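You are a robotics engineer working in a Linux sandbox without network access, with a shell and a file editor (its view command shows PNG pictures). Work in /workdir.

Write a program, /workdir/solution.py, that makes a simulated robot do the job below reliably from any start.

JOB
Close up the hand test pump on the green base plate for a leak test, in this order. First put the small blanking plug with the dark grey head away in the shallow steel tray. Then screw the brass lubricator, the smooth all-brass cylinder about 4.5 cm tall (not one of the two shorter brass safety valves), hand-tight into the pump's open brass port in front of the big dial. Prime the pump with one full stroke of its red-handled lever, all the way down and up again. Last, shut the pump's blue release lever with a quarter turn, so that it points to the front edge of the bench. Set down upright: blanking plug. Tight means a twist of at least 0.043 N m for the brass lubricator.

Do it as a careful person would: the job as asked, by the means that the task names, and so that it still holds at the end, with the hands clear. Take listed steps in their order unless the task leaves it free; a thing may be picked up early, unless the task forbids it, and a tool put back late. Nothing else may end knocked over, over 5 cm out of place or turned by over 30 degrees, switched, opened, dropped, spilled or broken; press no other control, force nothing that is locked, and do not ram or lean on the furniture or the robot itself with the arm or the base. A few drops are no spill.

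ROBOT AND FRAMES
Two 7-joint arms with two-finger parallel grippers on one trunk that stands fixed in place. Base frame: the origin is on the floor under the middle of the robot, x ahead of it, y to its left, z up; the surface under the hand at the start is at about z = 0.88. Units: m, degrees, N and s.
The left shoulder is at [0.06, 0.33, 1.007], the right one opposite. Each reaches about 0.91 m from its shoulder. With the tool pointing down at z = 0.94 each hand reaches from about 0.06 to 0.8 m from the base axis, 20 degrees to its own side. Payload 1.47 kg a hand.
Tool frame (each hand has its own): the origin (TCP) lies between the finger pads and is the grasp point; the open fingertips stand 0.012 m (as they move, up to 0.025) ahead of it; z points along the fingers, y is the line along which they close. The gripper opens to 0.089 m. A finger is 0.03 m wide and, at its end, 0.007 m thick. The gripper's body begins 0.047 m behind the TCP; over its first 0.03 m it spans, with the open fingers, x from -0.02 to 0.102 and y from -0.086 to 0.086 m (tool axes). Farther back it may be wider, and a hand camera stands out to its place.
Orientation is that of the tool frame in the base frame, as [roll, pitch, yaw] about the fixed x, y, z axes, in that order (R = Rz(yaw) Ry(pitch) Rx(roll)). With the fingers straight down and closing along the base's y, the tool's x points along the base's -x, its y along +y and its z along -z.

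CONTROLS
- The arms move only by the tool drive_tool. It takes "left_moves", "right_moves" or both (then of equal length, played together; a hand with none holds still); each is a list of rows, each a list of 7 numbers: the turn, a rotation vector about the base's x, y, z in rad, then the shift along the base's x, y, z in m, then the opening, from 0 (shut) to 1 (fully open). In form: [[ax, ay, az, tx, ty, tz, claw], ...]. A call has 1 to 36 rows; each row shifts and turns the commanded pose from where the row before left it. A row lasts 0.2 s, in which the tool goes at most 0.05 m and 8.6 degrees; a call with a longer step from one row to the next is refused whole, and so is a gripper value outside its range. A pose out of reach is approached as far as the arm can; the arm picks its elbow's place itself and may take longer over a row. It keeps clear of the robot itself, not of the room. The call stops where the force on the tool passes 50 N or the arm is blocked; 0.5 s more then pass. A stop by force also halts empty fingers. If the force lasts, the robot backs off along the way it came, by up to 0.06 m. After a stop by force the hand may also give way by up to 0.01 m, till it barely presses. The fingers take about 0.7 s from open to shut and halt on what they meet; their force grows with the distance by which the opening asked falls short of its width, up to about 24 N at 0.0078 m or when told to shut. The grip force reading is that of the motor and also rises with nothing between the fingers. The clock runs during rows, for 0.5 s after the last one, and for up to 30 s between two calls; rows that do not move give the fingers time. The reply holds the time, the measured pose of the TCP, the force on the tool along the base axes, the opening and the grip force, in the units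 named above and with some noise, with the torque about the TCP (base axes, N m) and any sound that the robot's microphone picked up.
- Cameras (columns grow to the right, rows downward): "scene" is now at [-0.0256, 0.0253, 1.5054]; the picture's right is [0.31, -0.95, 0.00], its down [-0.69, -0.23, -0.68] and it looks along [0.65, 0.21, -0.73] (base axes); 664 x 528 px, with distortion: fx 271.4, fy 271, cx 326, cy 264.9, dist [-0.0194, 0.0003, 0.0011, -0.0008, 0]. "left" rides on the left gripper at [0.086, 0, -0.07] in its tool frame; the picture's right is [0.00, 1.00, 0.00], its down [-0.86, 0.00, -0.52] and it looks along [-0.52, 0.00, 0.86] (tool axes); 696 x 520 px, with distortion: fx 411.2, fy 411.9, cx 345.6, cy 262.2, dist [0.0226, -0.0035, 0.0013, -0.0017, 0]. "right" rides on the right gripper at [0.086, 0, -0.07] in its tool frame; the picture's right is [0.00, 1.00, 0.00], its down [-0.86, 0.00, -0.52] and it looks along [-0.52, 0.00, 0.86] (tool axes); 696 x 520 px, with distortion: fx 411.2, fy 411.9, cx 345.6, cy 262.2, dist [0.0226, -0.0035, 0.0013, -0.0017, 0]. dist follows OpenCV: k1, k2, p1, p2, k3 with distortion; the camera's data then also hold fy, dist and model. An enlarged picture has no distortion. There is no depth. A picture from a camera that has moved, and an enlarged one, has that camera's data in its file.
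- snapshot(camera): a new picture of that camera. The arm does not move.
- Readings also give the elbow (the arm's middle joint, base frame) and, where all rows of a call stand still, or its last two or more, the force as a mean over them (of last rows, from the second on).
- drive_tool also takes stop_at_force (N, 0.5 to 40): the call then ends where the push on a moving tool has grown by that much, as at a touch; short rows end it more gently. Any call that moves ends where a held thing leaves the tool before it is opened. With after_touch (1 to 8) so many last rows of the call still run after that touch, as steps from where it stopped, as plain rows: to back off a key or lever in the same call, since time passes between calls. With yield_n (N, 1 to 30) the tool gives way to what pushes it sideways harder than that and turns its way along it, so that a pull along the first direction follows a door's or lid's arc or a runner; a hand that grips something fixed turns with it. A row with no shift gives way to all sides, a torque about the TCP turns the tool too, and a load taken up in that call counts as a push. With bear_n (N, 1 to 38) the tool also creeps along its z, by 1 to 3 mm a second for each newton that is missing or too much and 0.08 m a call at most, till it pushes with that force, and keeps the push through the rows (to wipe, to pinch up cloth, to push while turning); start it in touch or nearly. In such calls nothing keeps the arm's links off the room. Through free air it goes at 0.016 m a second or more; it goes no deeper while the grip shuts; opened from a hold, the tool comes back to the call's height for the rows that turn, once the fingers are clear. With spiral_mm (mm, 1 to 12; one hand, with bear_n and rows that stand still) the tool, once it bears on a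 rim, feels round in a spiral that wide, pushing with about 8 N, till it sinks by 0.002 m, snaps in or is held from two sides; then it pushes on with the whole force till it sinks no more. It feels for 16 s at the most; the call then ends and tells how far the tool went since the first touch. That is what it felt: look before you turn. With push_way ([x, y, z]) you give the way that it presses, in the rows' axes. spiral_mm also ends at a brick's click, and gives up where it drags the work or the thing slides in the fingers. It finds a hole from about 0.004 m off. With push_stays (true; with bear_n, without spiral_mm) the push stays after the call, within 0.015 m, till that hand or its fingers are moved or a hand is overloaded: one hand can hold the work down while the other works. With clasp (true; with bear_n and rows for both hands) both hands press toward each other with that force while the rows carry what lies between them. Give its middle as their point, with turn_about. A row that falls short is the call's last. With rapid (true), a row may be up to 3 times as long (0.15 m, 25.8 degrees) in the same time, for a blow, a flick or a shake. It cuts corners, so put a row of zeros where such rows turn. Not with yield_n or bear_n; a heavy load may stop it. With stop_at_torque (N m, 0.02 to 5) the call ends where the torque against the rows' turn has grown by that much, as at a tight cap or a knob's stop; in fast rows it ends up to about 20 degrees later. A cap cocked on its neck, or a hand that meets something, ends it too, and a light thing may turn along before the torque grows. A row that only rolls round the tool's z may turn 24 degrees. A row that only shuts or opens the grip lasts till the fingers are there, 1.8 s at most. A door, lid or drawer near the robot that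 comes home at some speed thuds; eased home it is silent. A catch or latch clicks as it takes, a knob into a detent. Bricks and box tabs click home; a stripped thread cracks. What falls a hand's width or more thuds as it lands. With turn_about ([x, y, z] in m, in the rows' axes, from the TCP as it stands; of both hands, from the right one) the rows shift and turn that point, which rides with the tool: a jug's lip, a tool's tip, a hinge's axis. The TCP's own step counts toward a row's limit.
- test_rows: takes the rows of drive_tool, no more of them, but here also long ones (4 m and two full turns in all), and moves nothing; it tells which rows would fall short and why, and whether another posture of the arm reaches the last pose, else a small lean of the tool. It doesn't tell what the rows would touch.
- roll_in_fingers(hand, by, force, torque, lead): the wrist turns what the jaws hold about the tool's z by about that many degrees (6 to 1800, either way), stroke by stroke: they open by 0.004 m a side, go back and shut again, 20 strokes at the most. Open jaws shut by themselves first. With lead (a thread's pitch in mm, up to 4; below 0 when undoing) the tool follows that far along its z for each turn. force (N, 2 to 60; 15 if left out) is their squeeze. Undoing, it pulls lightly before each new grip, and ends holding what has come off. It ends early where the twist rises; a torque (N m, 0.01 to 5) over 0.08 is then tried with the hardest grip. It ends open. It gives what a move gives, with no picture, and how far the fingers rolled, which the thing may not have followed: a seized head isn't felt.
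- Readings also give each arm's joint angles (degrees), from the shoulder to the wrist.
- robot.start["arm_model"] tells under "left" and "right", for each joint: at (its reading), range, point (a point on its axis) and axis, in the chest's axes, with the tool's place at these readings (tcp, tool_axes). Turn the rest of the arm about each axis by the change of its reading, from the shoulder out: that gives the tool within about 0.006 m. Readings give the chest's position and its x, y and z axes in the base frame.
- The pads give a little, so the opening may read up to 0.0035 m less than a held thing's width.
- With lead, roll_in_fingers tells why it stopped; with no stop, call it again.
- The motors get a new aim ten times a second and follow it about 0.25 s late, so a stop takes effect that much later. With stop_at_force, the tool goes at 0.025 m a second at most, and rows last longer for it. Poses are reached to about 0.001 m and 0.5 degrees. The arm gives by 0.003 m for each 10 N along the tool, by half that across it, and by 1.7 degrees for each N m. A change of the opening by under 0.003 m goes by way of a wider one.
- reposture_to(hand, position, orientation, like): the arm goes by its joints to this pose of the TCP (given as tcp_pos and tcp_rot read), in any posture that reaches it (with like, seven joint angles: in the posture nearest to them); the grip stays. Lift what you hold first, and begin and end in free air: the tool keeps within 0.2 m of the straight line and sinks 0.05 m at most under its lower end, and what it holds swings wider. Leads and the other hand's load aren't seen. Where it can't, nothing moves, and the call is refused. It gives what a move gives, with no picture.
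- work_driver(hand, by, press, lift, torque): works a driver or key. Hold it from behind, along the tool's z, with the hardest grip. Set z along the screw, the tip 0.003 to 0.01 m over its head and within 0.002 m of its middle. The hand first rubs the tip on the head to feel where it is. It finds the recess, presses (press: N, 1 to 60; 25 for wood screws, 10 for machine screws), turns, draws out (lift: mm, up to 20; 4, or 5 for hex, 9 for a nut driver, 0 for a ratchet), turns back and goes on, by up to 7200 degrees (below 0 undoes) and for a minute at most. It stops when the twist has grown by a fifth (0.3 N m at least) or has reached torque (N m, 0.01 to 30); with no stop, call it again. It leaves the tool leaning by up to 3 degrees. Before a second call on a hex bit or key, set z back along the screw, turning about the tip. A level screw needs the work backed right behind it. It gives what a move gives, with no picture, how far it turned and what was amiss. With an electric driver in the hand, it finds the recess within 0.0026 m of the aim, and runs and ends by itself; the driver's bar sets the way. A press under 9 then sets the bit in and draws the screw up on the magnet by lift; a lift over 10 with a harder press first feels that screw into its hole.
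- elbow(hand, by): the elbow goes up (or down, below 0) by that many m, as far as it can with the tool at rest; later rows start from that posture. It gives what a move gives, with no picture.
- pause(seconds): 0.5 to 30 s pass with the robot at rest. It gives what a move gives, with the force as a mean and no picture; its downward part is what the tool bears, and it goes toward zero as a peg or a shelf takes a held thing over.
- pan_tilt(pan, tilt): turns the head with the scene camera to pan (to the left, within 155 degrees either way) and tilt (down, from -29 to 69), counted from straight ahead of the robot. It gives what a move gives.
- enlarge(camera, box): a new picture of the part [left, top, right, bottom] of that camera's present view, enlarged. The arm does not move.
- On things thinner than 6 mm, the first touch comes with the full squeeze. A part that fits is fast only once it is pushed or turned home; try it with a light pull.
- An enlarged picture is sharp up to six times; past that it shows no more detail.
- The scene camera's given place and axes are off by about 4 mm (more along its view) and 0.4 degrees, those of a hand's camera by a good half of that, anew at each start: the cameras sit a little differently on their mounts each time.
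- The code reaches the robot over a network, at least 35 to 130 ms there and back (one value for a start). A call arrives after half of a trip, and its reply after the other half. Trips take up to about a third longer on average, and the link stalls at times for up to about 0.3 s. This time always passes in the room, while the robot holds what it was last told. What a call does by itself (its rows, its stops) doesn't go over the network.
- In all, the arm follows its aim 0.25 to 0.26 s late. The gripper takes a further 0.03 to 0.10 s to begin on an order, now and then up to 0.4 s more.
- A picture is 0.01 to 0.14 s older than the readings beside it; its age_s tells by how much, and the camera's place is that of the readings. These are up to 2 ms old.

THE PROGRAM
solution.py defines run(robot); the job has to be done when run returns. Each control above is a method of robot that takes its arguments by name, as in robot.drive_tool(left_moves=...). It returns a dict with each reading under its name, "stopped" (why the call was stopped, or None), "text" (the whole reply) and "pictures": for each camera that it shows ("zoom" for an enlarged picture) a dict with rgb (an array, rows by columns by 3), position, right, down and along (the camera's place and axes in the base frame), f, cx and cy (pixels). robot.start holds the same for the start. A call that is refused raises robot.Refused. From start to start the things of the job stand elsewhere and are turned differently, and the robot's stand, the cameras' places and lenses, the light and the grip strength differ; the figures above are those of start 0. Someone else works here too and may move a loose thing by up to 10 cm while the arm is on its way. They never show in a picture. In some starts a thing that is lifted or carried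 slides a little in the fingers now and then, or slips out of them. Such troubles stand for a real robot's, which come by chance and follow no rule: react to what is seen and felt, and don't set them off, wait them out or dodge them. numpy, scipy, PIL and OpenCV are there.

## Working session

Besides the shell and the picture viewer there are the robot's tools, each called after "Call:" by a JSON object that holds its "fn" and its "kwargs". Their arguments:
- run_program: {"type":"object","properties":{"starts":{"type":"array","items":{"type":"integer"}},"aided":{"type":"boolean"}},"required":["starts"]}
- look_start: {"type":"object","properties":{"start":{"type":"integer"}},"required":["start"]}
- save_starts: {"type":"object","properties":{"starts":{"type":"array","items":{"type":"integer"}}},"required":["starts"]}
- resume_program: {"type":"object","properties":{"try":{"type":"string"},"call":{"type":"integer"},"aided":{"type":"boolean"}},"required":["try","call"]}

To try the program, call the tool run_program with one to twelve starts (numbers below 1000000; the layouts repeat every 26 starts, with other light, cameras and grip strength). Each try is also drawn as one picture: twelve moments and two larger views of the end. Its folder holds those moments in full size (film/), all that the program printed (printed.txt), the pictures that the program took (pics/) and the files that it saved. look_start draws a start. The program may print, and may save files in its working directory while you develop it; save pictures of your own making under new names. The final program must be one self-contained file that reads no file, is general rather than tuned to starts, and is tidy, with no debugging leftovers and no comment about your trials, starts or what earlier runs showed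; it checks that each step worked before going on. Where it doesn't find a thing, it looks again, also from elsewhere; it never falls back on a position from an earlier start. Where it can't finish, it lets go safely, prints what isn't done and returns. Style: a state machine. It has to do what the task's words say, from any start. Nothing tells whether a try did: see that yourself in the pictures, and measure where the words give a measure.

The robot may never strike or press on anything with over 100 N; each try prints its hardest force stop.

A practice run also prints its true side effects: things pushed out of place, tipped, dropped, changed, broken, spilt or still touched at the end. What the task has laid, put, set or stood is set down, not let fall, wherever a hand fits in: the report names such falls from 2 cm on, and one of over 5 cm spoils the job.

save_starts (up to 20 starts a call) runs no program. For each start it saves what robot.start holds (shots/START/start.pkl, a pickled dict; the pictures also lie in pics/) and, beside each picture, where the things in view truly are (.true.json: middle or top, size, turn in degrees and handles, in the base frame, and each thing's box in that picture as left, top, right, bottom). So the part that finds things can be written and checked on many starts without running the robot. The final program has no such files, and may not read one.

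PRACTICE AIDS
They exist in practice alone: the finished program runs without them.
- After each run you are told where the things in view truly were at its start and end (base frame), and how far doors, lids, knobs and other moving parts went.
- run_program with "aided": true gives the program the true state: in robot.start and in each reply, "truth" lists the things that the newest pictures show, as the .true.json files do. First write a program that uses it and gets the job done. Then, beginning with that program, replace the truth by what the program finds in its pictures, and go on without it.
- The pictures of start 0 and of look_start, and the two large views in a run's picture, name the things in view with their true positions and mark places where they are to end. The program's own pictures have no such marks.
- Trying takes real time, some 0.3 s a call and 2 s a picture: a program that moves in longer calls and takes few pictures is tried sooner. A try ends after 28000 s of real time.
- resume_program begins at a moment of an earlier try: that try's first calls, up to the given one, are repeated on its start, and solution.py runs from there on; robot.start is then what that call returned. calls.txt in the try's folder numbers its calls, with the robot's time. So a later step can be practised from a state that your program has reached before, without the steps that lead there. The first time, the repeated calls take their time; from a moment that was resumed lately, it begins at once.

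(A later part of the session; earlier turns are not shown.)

```bash
cd /workdir && cat src/d_flat.py src/e_room.py
```

```text
# --------------------------------------------------------------------------- tray and pump

@dataclass
class Frame:
    """A place on the bench and the turn of the thing that is there."""
    origin: np.ndarray
    yaw: float
    score: float = 0.0

    def place(self, ahead, left, z):
        return at_height(self.origin + ahead * heading(self.yaw) + left * heading(self.yaw + 90), z)

    def local(self, points):
        offset = np.asarray(points) - self.origin
        return np.stack([offset @ heading(self.yaw), offset @ heading(self.yaw + 90)], -1)


def grey_like(rgb):
    warm, tint = warmth(rgb), (rgb[..., 1] - (rgb[..., 0] + rgb[..., 2]) / 2) / (rgb[..., 1] + 20)
    return ramp(-np.abs(warm), -0.16, -0.07) * ramp(-np.abs(tint), -0.14, -0.07) * ramp(rgb[..., 1], 35, 55)


def green_like(rgb):
    return ramp((rgb[..., 1] - rgb[..., [0, 2]].max(-1)) / (rgb[..., 1] + 20), 0.01, 0.07)


def red_like(rgb):
    return ramp((rgb[..., 0] - rgb[..., 1:].max(-1)) / (rgb[..., 0] + 20), 0.15, 0.3) * ramp(
        rgb[..., 2] / (rgb[..., 1] + 5), 0.55, 0.68)


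def blue_like(rgb):
    return ramp((rgb[..., 2] - rgb[..., 1]) / (rgb[..., 2] + 20), 0.3, 0.38)


# Points on the sides of a unit square: first the two sides along x, then the two along y.
BORDER = np.concatenate([lattice(np.linspace(-0.44, 0.44, 30), [-0.5, 0.5])[:, ::order] for order in (1, -1)])


def find_rectangle(view, around, half, size, likeness):
    """The best level rectangle of this size and colour within `half` of a place, at its height."""
    step = size[0] / 55
    image, seen, places = view.top_view(around, half + size[0] / 2, step)
    edges, colour = edge_map(image, 1.0, 1.0) * seen, (likeness(image) * seen).astype(np.float32)
    border, inner = (points * size / step for points in (BORDER, lattice(*[np.linspace(-0.44, 0.44, 10)] * 2)))
    squareness = np.repeat([1, -1], len(border) // 2)

    def turned(points, yaw):
        return (points @ [1, 1j] * np.exp(1j * np.radians(yaw)))[:, None].view(float)[:, ::-1]

    def score(col, row, yaw, read):
        rim = read(edges, turned(border, yaw) + np.stack([col, row], -1)[..., None, :])
        face = read(colour, turned(inner, yaw) + np.stack([col, row], -1)[..., None, :])
        return (rim * squareness * np.exp(2j * np.radians(yaw))).real.mean(-1) * face.mean(-1)

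    def nearest(layer, pixels):
        cols, rows = np.moveaxis(np.round(pixels).astype(int).clip(0, len(layer) - 1), -1, 0)
        return layer[rows, cols]

    standout = np.subtract(*(cv2.blur(colour, (int(span / step),) * 2) for span in (size[1], 2 * size[0])))[::2, ::2]
    rows, cols = 2 * np.array(np.unravel_index(np.argsort(-standout, axis=None)[:1200], standout.shape))
    scores = np.array([score(cols, rows, yaw, nearest) for yaw in range(0, 180, 5)])
    turn, cell = np.unravel_index(scores.argmax(), scores.shape)
    first = np.array([cols[cell], rows[cell], 5.0 * turn])
    best = minimize(lambda x: -score(*x, sample), first, method="Nelder-Mead",
                    options=dict(initial_simplex=np.vstack([first, first + np.eye(3) * [1, 1, 2]]), xatol=0.05))
    col, row, yaw = best.x
    return Frame(places[0, 0] + step * np.array([row, col, 0]), yaw, -best.fun)


TRAY_SIZE, TRAY_WALL = np.array([0.148, 0.098]), 0.003
TRAY_RIM_Z, TRAY_FLOOR_Z = BENCH_Z + 0.0205, BENCH_Z + 0.003
PLATE_SIZE, PLATE_Z = np.array([0.3, 0.23]), BENCH_Z + 0.008

# The pump is measured from its open port: ahead, to the left, and height.
PLATE_MIDDLE = (0.05, -0.085, PLATE_Z)
PORT_TOP_Z, PORT_SEAT_Z = BENCH_Z + 0.028, BENCH_Z + 0.021
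LEVER_PIVOT, LEVER_RISE, LEVER_TRAVEL = (0.134, -0.095, BENCH_Z + 0.1), 20, 30
RELEASE_PIVOT, RELEASE_BLADE = (-0.01, -0.17, BENCH_Z + 0.054), np.array([0.056, 0.013])


def find_tray(view, around, half):
    """The tray's frame, first from its outline and then from both edges of its thin rim."""
    tray = find_rectangle(view, at_height(around, TRAY_RIM_Z), half, TRAY_SIZE, grey_like)
    points = np.array([tray.place(*spot, TRAY_RIM_Z) for wall in (-TRAY_WALL, TRAY_WALL)
                       for spot in BORDER * (TRAY_SIZE + wall)])
    tangents = np.tile(np.repeat([heading(tray.yaw), heading(tray.yaw + 90)], len(BORDER) // 2, axis=0), (2, 1))
    shifts = lattice(np.arange(-8, 8.5, 0.5), np.arange(-8, 8.5, 0.5), [0]) * MM
    matches = edge_match(view, edge_map(view.rgb, 0.9, 1.0), points + shifts[:, None], tangents).mean(1)
    return Frame(tray.origin + shifts[matches.argmax()], tray.yaw, tray.score)


def find_pump(view, around, half):
    """The pump's frame, with its origin at the open port, from the outline of its green plate."""
    plate = find_rectangle(view, at_height(around, PLATE_Z), half, PLATE_SIZE, green_like)
    plate.yaw = wrapped(plate.yaw - 90, 180)
    return Frame(plate.place(-PLATE_MIDDLE[0], -PLATE_MIDDLE[1], PORT_TOP_Z), plate.yaw, plate.score)


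def pump_yaw(view, pump):
    """The pump's turn, measured more exactly along the front edge of its plate."""
    left, ahead = np.arange(-0.2, 0.04, 0.004), np.arange(-0.085, -0.05, 0.0003)
    points = [[pump.place(x, y, PLATE_Z) for x in ahead] for y in left]
    greenness = sample(blur(view.rgb[..., 1] - view.rgb[..., [0, 2]].max(-1), 1.2), view.pixels(points))
    edge = ahead[np.gradient(greenness, axis=1).argmax(1)]
    slope, _, low, high = theilslopes(edge, left)
    return pump.yaw - np.degrees(np.arctan(slope)) if high - low < 0.01 else pump.yaw


def on_lever(pump, angle, out, above=0.0):
    """The point `out` along the pump lever and `above` it, with the lever `angle` degrees down."""
    ahead, left, z = LEVER_PIVOT
    offset = complex(out, above) * np.exp(1j * np.radians(LEVER_RISE - angle))
    return pump.place(ahead - offset.real, left, z + offset.imag)


def lever_angle(view, pump):
    """How far down the pump lever is, from where its red handle ends; None if it isn't seen."""
    red, angles = red_like(view.rgb), np.arange(-4, LEVER_TRAVEL + 4)

    def redness(angle, low, high):
        return sample(red, view.pixels([on_lever(pump, angle, out) for out in np.linspace(low, high, 12)])).mean()

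    fits = [redness(angle, 0.205, 0.231) - redness(angle, 0.231, 0.257) for angle in angles]
    return float(angles[np.argmax(fits)]) if max(fits) > 0.6 else None


def release_angle(view, pump):
    """How far the blue lever is turned to the right from the front; None if it isn't seen."""
    pivot = pump.place(*RELEASE_PIVOT)
    blade = find_rectangle(view, pivot, 0.045, RELEASE_BLADE, blue_like)
    angle = wrapped(blade.yaw - pump.yaw - 45, 180) + 45
    middle = pivot + 0.033 * heading(pump.yaw + 180 + angle)
    return angle if blade.score > 0.2 and apart(blade.origin, middle) < 0.015 else None


# --------------------------------------------------------------------------- room for the hand

FINGERTIP, FINGER_HALF_WIDTH, FULL_GAP = 0.025, 0.015, 0.089


@dataclass
class Stance:
    """A pose of the tool: fingers down, pitched about their closing line, then turned by `yaw`.

    At yaw 0 the camera is on the robot's side; a pitch below 0 points the fingers away from it.
    """
    position: np.ndarray
    yaw: float = 0.0
    pitch: float = 0.0

    @classmethod
    def bringing(cls, in_tool, place, yaw, pitch=0.0):
        """The stance that brings a point of the tool frame to a place."""
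        return cls(place - cls(np.zeros(3), yaw, pitch).rotation.apply(in_tool), yaw, pitch)

    @property
    def rotation(self):
        return Rotation.from_euler("ZY", [self.yaw, self.pitch + 180], degrees=True)

    def shifted(self, shift):
        return Stance(self.position + shift, self.yaw, self.pitch)

    def not_below(self, z):
        return self.shifted(UP * max(z - self.position[2], 0))


def hand_points(gap):
    """Points all over the fingers, the gripper's body and its camera, in the tool frame."""
    boxes = [((-FINGER_HALF_WIDTH, FINGER_HALF_WIDTH), (gap / 2, gap / 2 + 0.007), (0.013, FINGERTIP), 0.008),
             ((-FINGER_HALF_WIDTH, FINGER_HALF_WIDTH), (gap / 2, gap / 2 + 0.017), (-0.047, 0.01), 0.012),
             ((-0.02, 0.02), (0, 0.053 + 0.38 * gap), (-0.11, -0.047), 0.022),
             ((-0.058, 0.045), (0, 0.045), (-0.26, -0.085), 0.026),
             ((0.02, 0.108), (0, 0.016), (-0.11, -0.065), 0.023)]
    half = np.concatenate([lattice(*(np.linspace(low, high, int(np.ceil((high - low) / spacing)) + 1)
                                     for low, high in spans)) for *spans, spacing in boxes])
    return np.concatenate([half, half * [1, -1, 1]])


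def part_points(shape, pose):
    sideways = np.array(across(pose.axis, np.array([1.0, 0.1, 0.0])))
    return np.concatenate([pose.point(height) + radius * circle(1, 0.75)[:, :2] @ sideways
                           for height, radius in zip(shape.heights, shape.radii)])


@dataclass
class Block:
    """Something to keep clear of: a rectangle, grown by `radius`, that is solid from `bottom` to `top`."""
    frame: Frame
    half_size: tuple
    radius: float
    top: float
    bottom: float = 0.0

    def distance(self, points):
        outside, z = np.maximum(np.abs(self.frame.local(points)) - self.half_size, 0), points[..., 2]
        return corner_distance(np.hypot(outside[..., 0], outside[..., 1]) - self.radius,
                               np.maximum(z - self.top, self.bottom - z))


class Clutter:
    """All that is neither bare bench nor known. It may be tall, so the gripper's body stays above it."""

    top, step = BENCH_Z + 0.07, 0.005

    def __init__(self, view, known):
        image, seen, self.places = view.top_view(WORK_AREA, 0.7, self.step)
        free = cv2.medianBlur(((bench_like(image) > 0.5) & seen).astype(np.uint8), 3)
        for block in known:
            free[block.distance(self.places) < 0.022] = 1
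        self.room = self.step * (cv2.distanceTransform(free, cv2.DIST_L2, 5) - 0.5)

    def distance(self, points):
        cells = (points - self.places[0, 0])[..., 1::-1] / self.step
        return corner_distance(sample(self.room, cells), points[..., 2] - self.top)


def corner_distance(beside, above):
    return np.where((beside > 0) & (above > 0), np.hypot(beside, above), np.maximum(beside, above))


def blocks_in(frame, rows):
    """Blocks from rows of mm: ahead, left, half length, half width, radius, top and any underside over the bench."""
    return [Block(Frame(frame.place(ahead, left, 0), frame.yaw), (long, wide), radius, *(BENCH_Z + np.array(heights)))
            for ahead, left, long, wide, radius, *heights in (np.array(row) * MM for row in rows)]


def pump_blocks(pump):
    return blocks_in(pump, [(50, -85, 115, 150, 0, 8),  # plate
                            (0, 0, 0, 0, 13, 28),  # port
                            (-5, -85, 0, 85, 4, 23), (97, -85, 0, 85, 4, 23),  # pipes across
                            (47, 0, 47, 0, 4, 23), (45, -174, 55, 0, 4, 23),  # pipes along
                            (95, 0, 0, 0, 13, 70),  # stalk of the dial
                            (95, 0, 12, 43, 0, 135, 72), (95, 0, 12, 30, 0, 155, 58),  # dial
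                            (120, -95, 20, 0, 16, 125),  # ram and pivot
                            (72, -95, 26, 0, 12, 140, 105), (20, -95, 26, 0, 12, 160, 123),  # pump lever
                            (-22, -95, 16, 0, 13, 176, 136), (-54, -95, 16, 0, 13, 190, 148),  # its handle
                            (-10, -170, 0, 0, 14, 57), (-10, -200, 0, 30, 7, 54),  # release lever
                            (100, -178, 0, 0, 40, 95)])  # reservoir


def tray_blocks(tray):
    return blocks_in(tray, [(0, 0, 73, 48, 0, 3),
                            (0, 48.5, 73.5, 0, 2, 22), (0, -48.5, 73.5, 0, 2, 22),
                            (73.5, 0, 0, 48.5, 2, 22), (-73.5, 0, 0, 48.5, 2, 22)])


def part_block(shape, pose):
    middle = pose.point(shape.length / 2)
    return Block(Frame(middle, bearing(pose.axis)), (np.hypot(*pose.axis[:2]) * shape.length / 2, 0),
                 shape.radius, part_points(shape, pose)[:, 2].max())


def grounded(blocks):
    """The blocks with the space under any overhang filled in."""
    return [replace(block, bottom=0.0) if isinstance(block, Block) else block for block in blocks]


def clearance(points, stances, blocks):
    """The least distance from these points of the tool frame to the blocks, over some stances."""
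    placed = np.array([stance.rotation.apply(points) + stance.position for stance in stances])
    body, least = points[:, 2] < -0.045, 0.03
    for block in blocks:
        near = (placed[..., 2] < block.top + least) & (body | isinstance(block, Block))
        least = block.distance(placed[near]).min(initial=least)
    return least


def hold_point(limits):
    """Where between the pads to hold a part so that the fingertips stay off the ground.

    Each limit gives a pitch of the hand and how high the held point then is over the ground.
    """
    points = lattice(np.linspace(-0.012, 0.012, 25), [0.0], np.linspace(0.01, 0.021, 12))
    cost = np.linalg.norm(points - [0, 0, 0.015], axis=1)
    for pitch, height in limits:
        cos, sin, _ = heading(pitch)
        depth = (FINGERTIP - points[:, 2]) * cos + points[:, 0] * sin + FINGER_HALF_WIDTH * abs(sin)
        cost += 10 * np.maximum(depth + 3 * MM - height, 0)
    return points[cost.argmin()]


LOW_PITCH, HIGH_PITCH = -35, 55
LEANS = (0, 25, -25, 40, HIGH_PITCH)


@dataclass
class Grasp:
    """A way to take a part `width` wide and to put it down at pitch `end`. A low rank is a good one.

    A width of zero stands for a nudge: the shut fingertips roll the part to where it can be taken.
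    """
    stance: Stance
    width: float
    gap: float
    end: float
    rank: float

    def way_in(self, blocks, reaches):
        """Stances that lead from under open sky to just over the grasp; None if there is no such way."""
        points, low = hand_points(self.gap), self.stance.shifted(0.025 * UP)
        roofs = grounded(block for block in blocks if isinstance(block, Block) and block.bottom)
        if clearance(points, [self.stance], roofs) > 0.002:
            return [self.stance.shifted(0.05 * UP)]
        if clearance(points, [low], blocks) > 0.004:
            for out, turn, slope in product((0.04, 0.08, 0.12), range(0, 360, 30), (0.6, 0)):
                line = [low.shifted(by * (heading(turn) + slope * UP)) for by in np.arange(out, 0, -0.015)]
                if (reaches(line[0]) and clearance(points, line[:1], roofs) > 0.012
                        and clearance(points, line, blocks) > 0.004):
                    return [line[0], low]
        return None

    @property
    def fingertips(self):
        tips = [[0, side * self.gap / 2, FINGERTIP] for side in (-1, 1)]
        return self.stance.rotation.apply(tips) + self.stance.position


def grasps(shape, part, yaws):
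    """All ways to take a part.

    A quarter turn of the hand stands a lying part up, and lays an inverted one down. A part
    that leaves no room for that is taken any way round, to be moved to where there is room.
    """
    lowest = shape.lowest(part)

    def stance_at(height, yaw, pitch, *limits, aside=0.0):
        point = part.point(height)
        return Stance.bringing(hold_point([(pitch, point[2] - lowest), *limits]) + [aside, 0, 0], point, yaw, pitch)

    def square_on(yaw, pitch, end, rank):
        waist, then_high = (shape.length - 0.021, shape.radius) if part.tilt > 150 else (shape.waist, shape.waist)
        stance = stance_at(waist, yaw, pitch, *[(end, then_high)] * (end != pitch))
        return Grasp(stance, 2 * shape.radius, 2 * shape.radius + 0.016, end, rank)

    if part.tilt < 10:
        yield from (square_on(yaw, lean, lean, abs(lean) / 12) for lean in (-12, *LEANS) for yaw in yaws)
    elif part.tilt > 150:
        for pitch, end, rank in ((LOW_PITCH, HIGH_PITCH, 0), (HIGH_PITCH, LOW_PITCH, 0), (0, 0, 1)):
            yield from (square_on(yaw, pitch, end, rank) for yaw in yaws)
    else:
        head, share = bearing(part.axis), min(part.tilt / 90, 1)
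        yield square_on(head + 180, LOW_PITCH * share, HIGH_PITCH * share, 0)
        yield square_on(head, HIGH_PITCH * share, LOW_PITCH * share, 0)
        for turn, lean, aside in product(range(0, 360, 15), LEANS, np.array([0, 5, -5, 10, -10]) * MM):
            cos, sin, _ = heading(turn)
            along = (shape.length / 2 - shape.heights) * np.hypot(*part.axis[:2]) * sin
            low, high = (along - shape.radii * abs(cos)).min(), (along + shape.radii * abs(cos)).max()
            stance = stance_at(shape.length / 2, head + turn, lean, aside=aside)
            yield Grasp(stance.shifted((low + high) / 2 * heading(head + turn + 90)), high - low, high - low + 0.009,
                        lean, 1 + abs(sin * cos) + abs(lean) / 40 + abs(aside) / 0.02)
        crown = part.point(shape.waist) + UP * (shape.radius + FINGERTIP)
        for yaw, aside in product((head + 90, head + 270), (0, 0.008, -0.008)):
            yield Grasp(Stance(crown + aside * heading(yaw), yaw), 0, 0, 0, 2.2 + abs(aside) / 0.02)
```

```bash
cd /workdir && cat src/f_arm.py
```

```text
# --------------------------------------------------------------------------- arms

class Setback(Exception):
    """A step did not work and has to be tried again."""


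class Slipped(Setback):
    """The part has left the fingers."""


class GiveUp(Exception):
    """The job cannot be finished."""


class Arm:
    """One arm with its gripper and camera. `held` is the shape in the fingers, `hold` its pose there."""

    SIGHT_FROM, SIGHT_ALONG = np.array([0.086, 0.0, -0.07]), np.array([-0.52, 0.0, 0.86])
    EASY_POSTURE = [10, -40, 0, 105, 0, 115, -120]

    def __init__(self, robot, side):
        self.robot, self.side, self.sign = robot, side, 1 if side == "left" else -1
        self.shoulder = np.array([0.06, 0.33 * self.sign, 1.007])
        self.read(robot.start)
        self.aim, self.aim_gap = (self.position, self.rotation), FULL_GAP
        self.first_pose, self.camera = self.aim, Camera(robot, side)
        self.held = self.hold = None
        self.way_out = []  # the stances by which the hand came in under an overhang
        self.depth_error = 0.0  # how much too far off the camera saw the held part before it was gripped

    def read(self, reply):
        self.position = np.array(reply[f"{self.side}_tcp_pos"])
        self.rotation = Rotation.from_euler("xyz", reply[f"{self.side}_tcp_rot"], degrees=True)
        self.gap = reply[f"{self.side}_finger_gap"]
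        self.twist = reply[f"{self.side}_torque"][2]
        self.elbow = reply[f"{self.side}_elbow"][2]
        self.joints = reply[f"{self.side}_joint angles"]

    @property
    def stance(self):
        """The commanded pose, with its yaw counted as the wrist is wound."""
        position, rotation = self.aim
        x, y, z = rotation.as_matrix().T
        near = self.outward(position) + self.sign * (self.joints[6] + 180)
        return Stance(position, near + wrapped(bearing(y) - 90 - near), float(np.degrees(np.arctan2(x[2], -z[2]))))

    @property
    def part(self):
        """Where the held part is."""
        return self.hold.moved(self.rotation, self.position)

    @property
    def upright_pitch(self):
        """The pitch of the hand that stands the held part up; None if the hand cannot do that."""
        x, y, z = self.hold.axis
        pitch = float(np.degrees(np.arctan2(x, -z)))
        return pitch if abs(y) < 0.12 and LOW_PITCH - 8 < pitch < HIGH_PITCH + 10 else None

    def outward(self, point):
        return bearing(point - self.shoulder)

    def winding(self, stance):
        """How far the wrist is wound from its stop, where the camera faces the shoulder."""
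        return (self.sign * (stance.yaw - self.outward(stance.position)) + 10) % 360 - 10

    def yaws(self, point):
        """Turns of the hand at a place, the easiest first."""
        return [self.outward(point) + self.sign * winding
                for winding in (45, 25, 65, 90, 115, 140, 165, 190, 215, 240, 270, 300, 330)]

    def spans(self, stance):
        """Whether the arm is neither stretched nor folded up in this stance."""
        fingers = stance.rotation.apply(UP)
        flange = stance.position - 0.247 * fingers - self.shoulder
        along = flange @ fingers
        span = np.hypot(along, np.linalg.norm(flange - along * fingers) - 0.076)
        return span < 0.635 and np.linalg.norm(flange) > 0.205 and np.hypot(*flange[:2]) > 0.12

    def reaches(self, stance):
        slack = 8 + abs(stance.pitch) / 2
        return self.spans(stance) and slack <= self.winding(stance) <= 360 - slack

    def in_span(self, stance):
        """The stance, moved towards or away from the shoulder as far as the arm needs."""
        out = heading(self.outward(stance.position))
        moved = (stance.shifted(way * by * out) for by in np.arange(0, 0.2, 0.005) for way in (-1, 1))
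        return next(filter(self.spans, moved), stance)

    def outline(self, gap=None):
        """Points all over the hand and what it holds, in the tool frame."""
        hand = hand_points(self.gap if gap is None else gap)
        return np.concatenate([hand, part_points(self.held, self.hold)]) if self.held else hand

    # ----- moving

    def drive(self, rows, **options):
        """Run rows of turn, shift and opening, and tell whether the arm stopped early."""
        rows = np.array(rows, float)
        reply = self.robot.drive_tool(**{f"{self.side}_moves": rows.tolist()}, **options)
        self.read(reply)
        stopped = bool(reply["stopped"]) or any("out of reach" in name for name in reply)
        for row in rows:
            self.aim = self.aim[0] + row[3:6], Rotation.from_rotvec(row[:3]) * self.aim[1]
        if stopped or "bear_n" in options:
            self.aim = self.position, self.rotation
        if self.held and self.gap < 0.012:
            raise Slipped(f"the {self.held.name} slipped out of the fingers")
        return stopped

    def follow(self, stances, **options):
        """Go through the stances, and tell whether the arm stopped early."""
        rows, (position, rotation) = [], self.aim
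        for stance in stances:
            turn, shift = (stance.rotation * rotation.inv()).as_rotvec(), stance.position - position
            pieces = int(max(np.linalg.norm(turn) / 0.145, np.linalg.norm(shift) / 0.049)) + 1
            rows += [[*turn / pieces, *shift / pieces, self.aim_gap / FULL_GAP]] * pieces
            position, rotation = stance.position, stance.rotation
        return any(self.drive(rows[first:first + 36], **options) for first in range(0, len(rows), 36))

    def path(self, start, goal, step, bulge=0.0):
        """Stances from start to goal on an arc round the shoulder, bent sideways by `bulge`."""
        ends = np.array([[apart(end.position, self.shoulder), self.outward(end.position), end.position[2],
                          end.yaw, end.pitch] for end in (start, goal)])
        out, swing, rise, yaw, pitch = ends[1] - ends[0]
        length = np.linalg.norm([out, np.radians(swing) * ends[:, 0].max(), rise]) + 3 * abs(bulge)
        count = int(np.ceil(max(length / step, np.hypot(yaw, pitch) / (5 if self.held else 7.5), 1)))
        aside = bulge * heading(bearing(goal.position - start.position) + 90)
        return [Stance(at_height(self.shoulder + out * heading(swing) + aside * np.sin(np.pi * row / count), z), *turn)
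                for row, (out, swing, z, *turn) in enumerate(np.linspace(*ends, count + 1))][1:]

    def towards(self, goal, step):
        """The short way from here to a goal nearby."""
        start = self.stance
        return self.path(start, Stance(goal.position, start.yaw + wrapped(goal.yaw - start.yaw), goal.pitch), step)

    def go(self, stances, within):
        """Follow stances through free air, then correct the last until it is reached `within`."""
        goal = stances[-1]
        for _ in range(4):
            stopped = self.follow(stances)
            off = np.linalg.norm(self.position - goal.position)
            if stopped or off > 0.03:
                raise Setback(f"the {self.side} hand did not get to its place")
            position, rotation = self.aim
            askew = (self.rotation * rotation.inv()).as_rotvec()
            if off < within and np.linalg.norm(askew) < 0.006 + 5 * within:
                return
            gain = 1.0 if off > 0.004 else 0.6
            self.aim = position + gain * (self.position - position), Rotation.from_rotvec(gain * askew) * rotation
            stances = self.towards(goal, 0.01)

    def move(self, goal, within=0.003):
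        self.go(self.towards(goal, 0.012), within)

    def back_out(self):
        """Come out from under an overhang the way the hand went in."""
        while self.way_out:
            self.move(self.way_out[-1])
            self.way_out.pop()

    def rise(self, by):
        self.back_out()
        self.move(self.in_span(self.stance.shifted(UP * by)))

    def lift_elbow(self):
        if self.elbow < 1.17:
            self.read(self.robot.elbow(hand=self.side, by=0.2))

    def untwist(self, rest):
        """If the upper arm has wound itself round, go to a resting stance in an easy posture."""
        if abs(self.joints[2]) < 65 or self.held:
            return
        with suppress(Setback, self.robot.Refused):
            self.move(self.in_span(self.stance.not_below(rest.position[2] - 0.05)), within=0.01)
            self.read(self.robot.reposture_to(
                hand=self.side, position=rest.position.tolist(), like=self.EASY_POSTURE,
                orientation=rest.rotation.as_euler("xyz", degrees=True).tolist()))
            self.aim = self.position, self.rotation

    def travel(self, goal, blocks, within=0.003):
        """Up, across and down to the goal. A held part stays low and goes round things if it can."""
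        start, points = self.stance, self.outline()
        goal = Stance(goal.position, self.outward(goal.position) + self.sign * self.winding(goal), goal.pitch)
        step, ground = (0.014, BENCH_Z + 0.022) if self.held else (0.04, BENCH_Z + 0.075)
        blocks = grounded(blocks) + [Block(Frame(self.shoulder, 0), (0, 0), 2.0, ground)]
        for z, bulge in product(np.arange(ground + 0.035, 1.2, 0.008), (0, 0.04, -0.04, 0.08, -0.08)):
            up, over = start.not_below(z), goal.not_below(z)
            if clearance(points, [self.in_span(up), self.in_span(over)], blocks) < 0.008:
                continue
            way = [self.in_span(stance) for stance in self.path(up, over, step, bulge)]
            if clearance(points, way, blocks) >= 0.008:
                lift = self.path(start, up, step) if z > start.position[2] else []
                self.go([*map(self.in_span, lift), *way, *map(self.in_span, self.path(over, goal, step / 2))], within)
                return self.lift_elbow()
        raise Setback(f"there is no clear way for the {self.side} hand")

    def feel(self, goal, force, step=MM):
        """Move slowly towards the goal, and tell whether the hand met something on the way."""
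        return self.follow(self.towards(goal, step), stop_at_force=force)

    def set_gap(self, *gaps):
        """Ask for these finger gaps, one after the other."""
        self.aim_gap = gaps[-1]
        self.drive([[0] * 6 + [gap / FULL_GAP] for gap in gaps])

    def grip(self, width):
        """Shut gently on something of this width, and tell whether it is in the fingers."""
        self.set_gap(*np.arange(min(self.aim_gap - 0.0035, width + 0.007), width - 0.005, -0.0035), 0, 0)
        return min(width - 0.0045, 0.019) < self.gap < width + 0.0045

    def let_go(self):
        self.held = self.hold = None
        self.set_gap(*np.clip(self.gap + np.array([-3, 1, 5, 10, 16]) * MM, 0, FULL_GAP))

    def mean_twist(self):
        readings = []
        for _ in range(4):
            self.set_gap(self.aim_gap)
            readings.append(self.twist)
        return float(np.mean(readings))

    # ----- looking

    def facing(self, place, distance, yaw, pitch=0.0):
        """The stance in which the camera looks at a place from this distance."""
        return Stance.bringing(self.SIGHT_FROM + distance * self.SIGHT_ALONG, place, yaw, pitch)

    def zoom(self, place, half):
        """An enlarged view that reaches `half` to either side of a place."""
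        position, rotation = self.first_pose
        at_first = position + (rotation * self.rotation.inv()).apply(place - self.position)
        return self.camera.enlarge(View(self.camera.first, self.camera.mount).box(at_first, half))

    def see_hold(self):
        """Measure how the held part sits in the fingers, in case it has slid; False if it isn't seen."""
        before, waist = self.part, self.held.waist
        middle = before.point(waist)
        view = self.zoom(middle, 0.04)
        leans = [self.rotation.apply([0, np.radians(lean), 0]) for lean in (0, -5, 5, -10, 10, -16, 16)]
        axes = Rotation.from_rotvec(leans).apply(before.axis)
        slides = self.rotation.apply(lattice(np.arange(-9, 10), [-1, 0, 1], np.arange(-7, 13)) * MM)
        level, *leant = best_shift(view, self.held, [Pose(middle - waist * axis, axis) for axis in axes], slides)
        starts = [before, level] + sorted(leant, key=lambda pose: -pose.score)[:2]
        seen = max((refine(view, self.held, start) for start in starts),
                   key=lambda pose: pose.score - 0.4 * np.linalg.norm(pose.axis - before.axis))
        if seen.score < 0.35:
            return False
        seen.foot = seen.foot - self.depth_error * unit(middle - view.eye)
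        if max(np.linalg.norm(seen.point(height) - before.point(height)) for height in (0, waist)) > 1.5 * MM:
            self.take(self.held, seen)
        return True

    def take(self, shape, part):
        """Note that the fingers hold a part that is now at this pose."""
        back = self.rotation.inv()
        self.held, self.hold = shape, part.moved(back, -back.apply(self.position))
```

```bash
cd /workdir && sed -n 1,300p src/g_job.py
```

```text
# --------------------------------------------------------------------------- the job

PARKED = {"left": Stance(np.array([0.25, 0.44, 1.22]), 70), "right": Stance(np.array([0.3, -0.33, 1.25]), -25)}
TIGHT = 0.12  # N m, well above the least twist that counts as tight
MOST_VISITS = 30


class Job:
    """The state machine. Each state does one thing, checks it, and returns the next state."""

    def __init__(self, robot):
        self.robot = robot
        self.left, self.right, self.head = Arm(robot, "left"), Arm(robot, "right"), Camera(robot, "scene")
        self.agenda = [("blanking plug stood in the tray", PLUG, self.survey),
                       ("lubricator screwed in hand-tight", LUBRICATOR, self.find_part),
                       ("pump primed with one full stroke", None, self.prime),
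                       ("release lever shut", None, self.shut_release),
                       ("blanking plug seen in the tray at the end", PLUG, self.locate_tray)]
        self.scene = self.pump = self.tray = self.clutter = self.grasp = None
        self.known = {}  # where each part was last seen
        self.placed = False  # whether the part last handled was set down in the tray, or tightened
        self.misses, self.doubted, self.tried_tips, self.failed_spots = 0, [], [], []

    @property
    def shape(self):
        return self.agenda[0][1]

    def run(self):
        state, visits = self.agenda[0][2], Counter()
        while state:
            visits[len(self.agenda), state] += 1
            if visits[len(self.agenda), state] > MOST_VISITS:
                raise GiveUp("too many attempts have failed")
            try:
                state = state()
            except Slipped as slip:
                print(f"Setback: {slip}.")
                self.known[self.shape] = Pose(at_height(self.left.position, BENCH_Z), UP)
                self.left.held, state = None, self.find_part
            except Setback as setback:
                print(f"Setback: {setback}.")
                state = self.set_aside if self.left.held else state

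    def step_done(self):
        print(f"Done: {self.agenda.pop(0)[0]}.")
        return self.agenda[0][2] if self.agenda else None

    def stand_down(self):
        """Put down whatever is still held, and take both hands clear."""
        for hand in (self.right, self.left):
            with suppress(Setback, self.robot.Refused):
                if hand.held:
                    hand.feel(hand.stance.shifted(-0.15 * UP), 2.5, 2 * MM)
            with suppress(Setback, self.robot.Refused):
                if hand.aim_gap == 0:
                    hand.let_go()
                self.park(hand)

    # ----- getting about and looking

    def blocks(self, without=None):
        """Everything known to be in the way."""
        fixed = (pump_blocks(self.pump) if self.pump else []) + (tray_blocks(self.tray) if self.tray else [])
        parts = [part_block(shape, pose) for shape, pose in self.known.items() if shape is not without]
        return fixed + parts + ([self.clutter] if self.clutter else [])

    def travel(self, hand, goal, within=0.003):
        hand.back_out()
        hand.untwist(PARKED[hand.side])
        hand.travel(goal, self.blocks(without=hand.held), within)

    def park(self, hand):
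        if np.linalg.norm(hand.position - PARKED[hand.side].position) > 0.01:
            self.travel(hand, PARKED[hand.side], within=0.01)

    def face(self, place, distance):
        """Point the left camera at a place, from another side after each miss; False if it can't be."""
        hand, blocks, points = self.left, grounded(self.blocks()), hand_points(FULL_GAP)
        yaws = np.roll(hand.yaws(place), -3 * self.misses)
        for farther, pitch, yaw in product((0, 0.04, 0.08, 0.14), (0, -15), yaws):
            stance = hand.facing(place, distance + farther, yaw, pitch)
            if hand.reaches(stance) and clearance(points, [stance], blocks) > 0.015:
                self.travel(hand, stance, within=0.006)
                if hand.aim_gap < FULL_GAP:
                    hand.set_gap(FULL_GAP)
                return True
        return False

    def hand_views(self, places=None, distance=0.38):
        """Wide views from the left hand, of these places or else of all the bench in its reach."""
        if places is None:
            places = [self.left.shoulder + out * heading(swing)
                      for out, swing in ((0.55, -35), (0.3, -55), (0.3, -5), (0.3, 45), (0.6, 10))]
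        for place in places:
            if self.face(at_height(place, BENCH_Z), distance):
                yield self.left.camera.look()

    def head_views(self):
        """Enlarged views from the head of the bench in the left hand's reach."""
        self.park(self.left)
        for out, swing in ((0.22, 20), (0.42, -35)):
            yield self.head.enlarge(self.scene.box(at_height(self.left.shoulder + out * heading(swing), BENCH_Z), 0.3))

    def in_reach(self, places):
        return np.linalg.norm((places - self.left.shoulder)[:, :2], axis=1) < 0.76

    def free_spot(self, near):
        """A place with bare bench all round it, in easy reach of the left hand."""
        below = at_height(self.left.shoulder, BENCH_Z)
        places = below + lattice(np.arange(0, 0.6, 0.005), np.arange(-0.6, 0.45, 0.005), [0])
        blocks = grounded(self.blocks(without=self.left.held)) + self.failed_spots
        room = np.min([block.distance(places) for block in blocks], axis=0)
        awkward = np.maximum(np.abs(np.linalg.norm(places - below, axis=1) - 0.37) - 0.08, 0)
        return places[np.argmin(awkward + 0.12 * np.linalg.norm(places - near, axis=1) - np.minimum(room, 0.1))]

    def avoid_spot(self, place):
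        self.failed_spots.append(Block(Frame(place, 0), (0, 0), 0, BENCH_Z))

    # ----- finding things

    def survey(self):
        """Take the hands out of the way, and see from the head roughly where things are."""
        self.park(self.right)
        self.park(self.left)
        self.robot.pan_tilt(pan=15, tilt=55)
        self.scene = self.head.look()
        pump, tray = find_pump(self.scene, WORK_AREA, 0.35), find_tray(self.scene, WORK_AREA, 0.4)
        self.pump, self.tray = pump if pump.score > 0.08 else None, tray if tray.score > 0.25 else None

        def wanted(places):
            return self.in_reach(places) & (pump_blocks(pump)[0].distance(places) > 0.02)

        for view, shape in product(self.head_views(), (PLUG, LUBRICATOR)):
            for pose in spot(view, shape, wanted, [UP])[:1]:
                if pose.score > (self.known[shape].score if shape in self.known else 0.3):
                    self.known[shape] = pose
        self.clutter = Clutter(self.scene, self.blocks())
        return self.calibrate

    def calibrate(self):
        """Find how the left camera sits on its mount."""
        patch, pictures = self.free_spot(PARKED["left"].position), []
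        for distance, winding in ((0.19, 200), (0.29, 115), (0.19, 35)):
            self.travel(self.left, self.left.facing(patch, distance, self.left.outward(patch) + winding), within=0.006)
            pictures.append(self.left.camera.picture())
        mount = fit_mount(pictures, patch)
        if mount is None and len(self.failed_spots) < 2:
            self.avoid_spot(patch)
            raise Setback("the bench shows too little pattern there")
        self.left.camera.mount = np.zeros(6) if mount is None else mount
        return self.locate_port

    def locate_port(self):
        shifts = lattice(np.arange(-28, 29), np.arange(-28, 29), [0]) * MM
        for view in chain([self.scene], self.hand_views()):
            pump = find_pump(view, WORK_AREA, 0.35)
            if pump.score < 0.08:
                continue
            self.pump = pump
            self.travel(self.left, self.left.facing(pump.origin, 0.24, pump.yaw + 5))
            guess = Pose(pump.origin - PORT.length * UP, UP)
            close = self.left.zoom(pump.origin, 0.055)
            port = refine(close, PORT, next(best_shift(close, PORT, [guess], shifts)), slide_only=True)
            if port.score > 0.5:
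                pump.origin = port.point(PORT.length)
                return self.locate_tray if self.shape is PLUG else self.find_part
        raise GiveUp("the pump's open port was not found")

    def locate_tray(self):
        last = [self.tray] if self.tray else []
        for lead in chain(last, (find_tray(view, WORK_AREA, 0.4) for view in self.hand_views())):
            if lead.score > 0.25 and self.face(lead.origin, 0.28):
                tray = find_tray(self.left.camera.look(), lead.origin, 0.13)
                if tray.score > 0.45:
                    self.tray = tray
                    return self.find_part
        self.miss("steel tray")

    def miss(self, name):
        """Search again from other sides, but not for ever."""
        self.misses += 1
        self.doubted.clear()
        if self.misses > 3:
            raise GiveUp(f"the {name} was not found where the hand can get at it")
        raise Setback(f"the {name} is not to be seen from here")

    def find_part(self):
        """Follow up leads until a close look confirms one, and choose what to do with the part there."""
        for lead in self.leads():
            part = self.inspect(lead)
            if part and sum(apart(part.foot, place) < 0.01 for place in self.doubted) < 2:
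                self.known[self.shape] = part
                if self.at_home(part) and self.placed:
                    return self.step_done()
                return self.straddle if self.at_home(part) and self.shape is LUBRICATOR else self.pick
        self.miss(self.shape.name)

    def at_home(self, part):
        """Whether the plug stands upright on the tray's floor, or the lubricator upright in the port."""
        if self.shape is PLUG:
            inside = (np.abs(self.tray.local(part.foot)) < TRAY_SIZE / 2 - TRAY_WALL).all()
            return part.tilt < 8 and inside and part.foot[2] < TRAY_FLOOR_Z + 0.008
        return part.tilt < 8 and apart(part.foot, self.pump.origin) < 0.005 and part.foot[2] < PORT_TOP_Z - 0.002

    def leads(self):
        """Rough poses worth a close look, the nearest and cheapest first."""
        last, half = self.known.get(self.shape), self.shape.length / 2
        if last and last.score:
            yield last
        solid, followed = [block for block in pump_blocks(self.pump) if block.top > PLATE_Z], []

        def promise(pose):
            taken = any(block.distance(pose.point(half)) < 0.003 for block in solid)
            return pose.score - 0.2 * taken - (0.6 * apart(pose.point(half), last.foot) if last else 0)

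        def fresh(pose):
            return pose.score > 0.24 and all(apart(pose.point(half), place) > 0.02 for place in followed)

        nearby = self.hand_views([last.foot] if last else [], 0.3)
        for view in chain(nearby, self.head_views(), self.hand_views()):
            poses = sorted(spot(view, self.shape, self.in_reach, ANY_WAY), key=promise, reverse=True)
            for pose in islice(filter(fresh, poses), 2):
                followed.append(pose.point(half))
                yield pose

    def inspect(self, lead):
        """The part's exact pose from a close look at a lead, or None if it isn't there."""
        shape, half = self.shape, self.shape.length / 2
        if not self.face(lead.point(half), 0.18):
            return None
        view = self.left.zoom(lead.point(half), 0.05)
        rough = spot(view, shape, self.in_reach, ANY_WAY)[:3]
        starts = [lead] + [pose for pose in rough if pose.score > max(0.15, 0.6 * rough[0].score)]
        poses = [with_colours(view, shape, refine(view, shape, pose)) for pose in starts]
        parts = [self.at_rest(pose, view.eye) for pose in poses if pose.score > 0.45]
        return max(filter(None, parts), key=lambda part: part.score, default=None)

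    def at_rest(self, pose, eye):
        """The pose settled along the line of sight onto the ground; None if no part can rest like that."""
        shape, half = self.shape, self.shape.length / 2
        middle = pose.point(half)
        axis = pose.axis if 10 < pose.tilt < 170 else UP * np.sign(pose.axis[2])
        part = Pose(middle - half * axis, axis, pose.score)
        ground = max([BENCH_Z] + [block.top for block in self.blocks()
                                  if block.top <= PLATE_Z and block.distance(at_height(middle, BENCH_Z)) <= 0])
        height = shape.lowest(part) - ground
        if height < 0.006:
            part.foot = part.foot - (middle - eye) * height / (middle - eye)[2]
        things = self.obstacles(ground)
        inside = any(block.distance(part.point(half)) < 0.005 for block in things if block is not self.clutter)
        flat = height < 0.006 and abs(wrapped(part.tilt, 90)) < 12
        propped = part.tilt < 140 and any(block.distance(part_points(shape, part)).min() < 0.005 for block in things)
        return part if -0.009 < height < 0.025 and (flat or propped) and not inside else None

    # ----- handling the parts

    def obstacles(self, ground):
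        """What stands up from the ground on which the part is to be handled."""
        return [block for block in self.blocks(without=self.shape) if block.top > ground + 0.002]

    def best_grasp(self, part):
        """The grasp that is of a good kind, has room and is unlike those that failed, and the way in to it."""
        hand, blocks = self.left, self.obstacles(self.shape.lowest(part))
        best, least = (None, None), np.inf
        for grasp in sorted(grasps(self.shape, part, hand.yaws(part.foot)), key=lambda grasp: grasp.rank):
            stance = grasp.stance
            cost = grasp.rank + 1.5 * sum(min(apart(tip, tried) for tip in grasp.fingertips) < 0.012
                                          for tried in self.tried_tips)
            if cost >= least or not (hand.reaches(stance) and hand.reaches(stance.shifted(0.05 * UP))):
                continue
            room = clearance(hand_points(grasp.gap), [stance], blocks)
            cost += max(0.01 - room, 0) / 0.004
            if part.tilt < 10 and not self.home_stance(stance.rotation.inv().apply(part.foot - stance.position),
                                                       grasp.end):
                cost += 3
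            way = room > -0.004 and cost < least and grasp.way_in(blocks, hand.reaches)
            if way and cost + len(way) - 1 < least:
                best, least = (grasp, way), cost + len(way) - 1
        return best

    def pick(self):
        hand, shape, part = self.left, self.shape, self.known[self.shape]
        self.grasp, way = self.best_grasp(part)
        if not way:
            print(f"Setback: the hand cannot get at the {shape.name}.")
            self.doubted += [part.foot] * 2
            return self.find_part
        self.tried_tips += list(self.grasp.fingertips)
        hand.set_gap(self.grasp.gap)
        self.travel(hand, way[0], within=0.0015)
        hand.way_out = way[:1] if way[1:] else []
        touched = any(hand.feel(stance, 4, 0.004) for stance in way[1:])
        hand.way_out += way[1:] * (not touched)
        if not touched and not self.grasp.width:
            return self.nudge
        if touched or hand.feel(self.grasp.stance, 4, 0.004):
            print(f"Setback: the fingers met something on their way to the {shape.name}.")
        elif self.take_hold(part):
            self.placed, self.misses, self.doubted, self.tried_tips = False, 0, [], []
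            return self.route()
```

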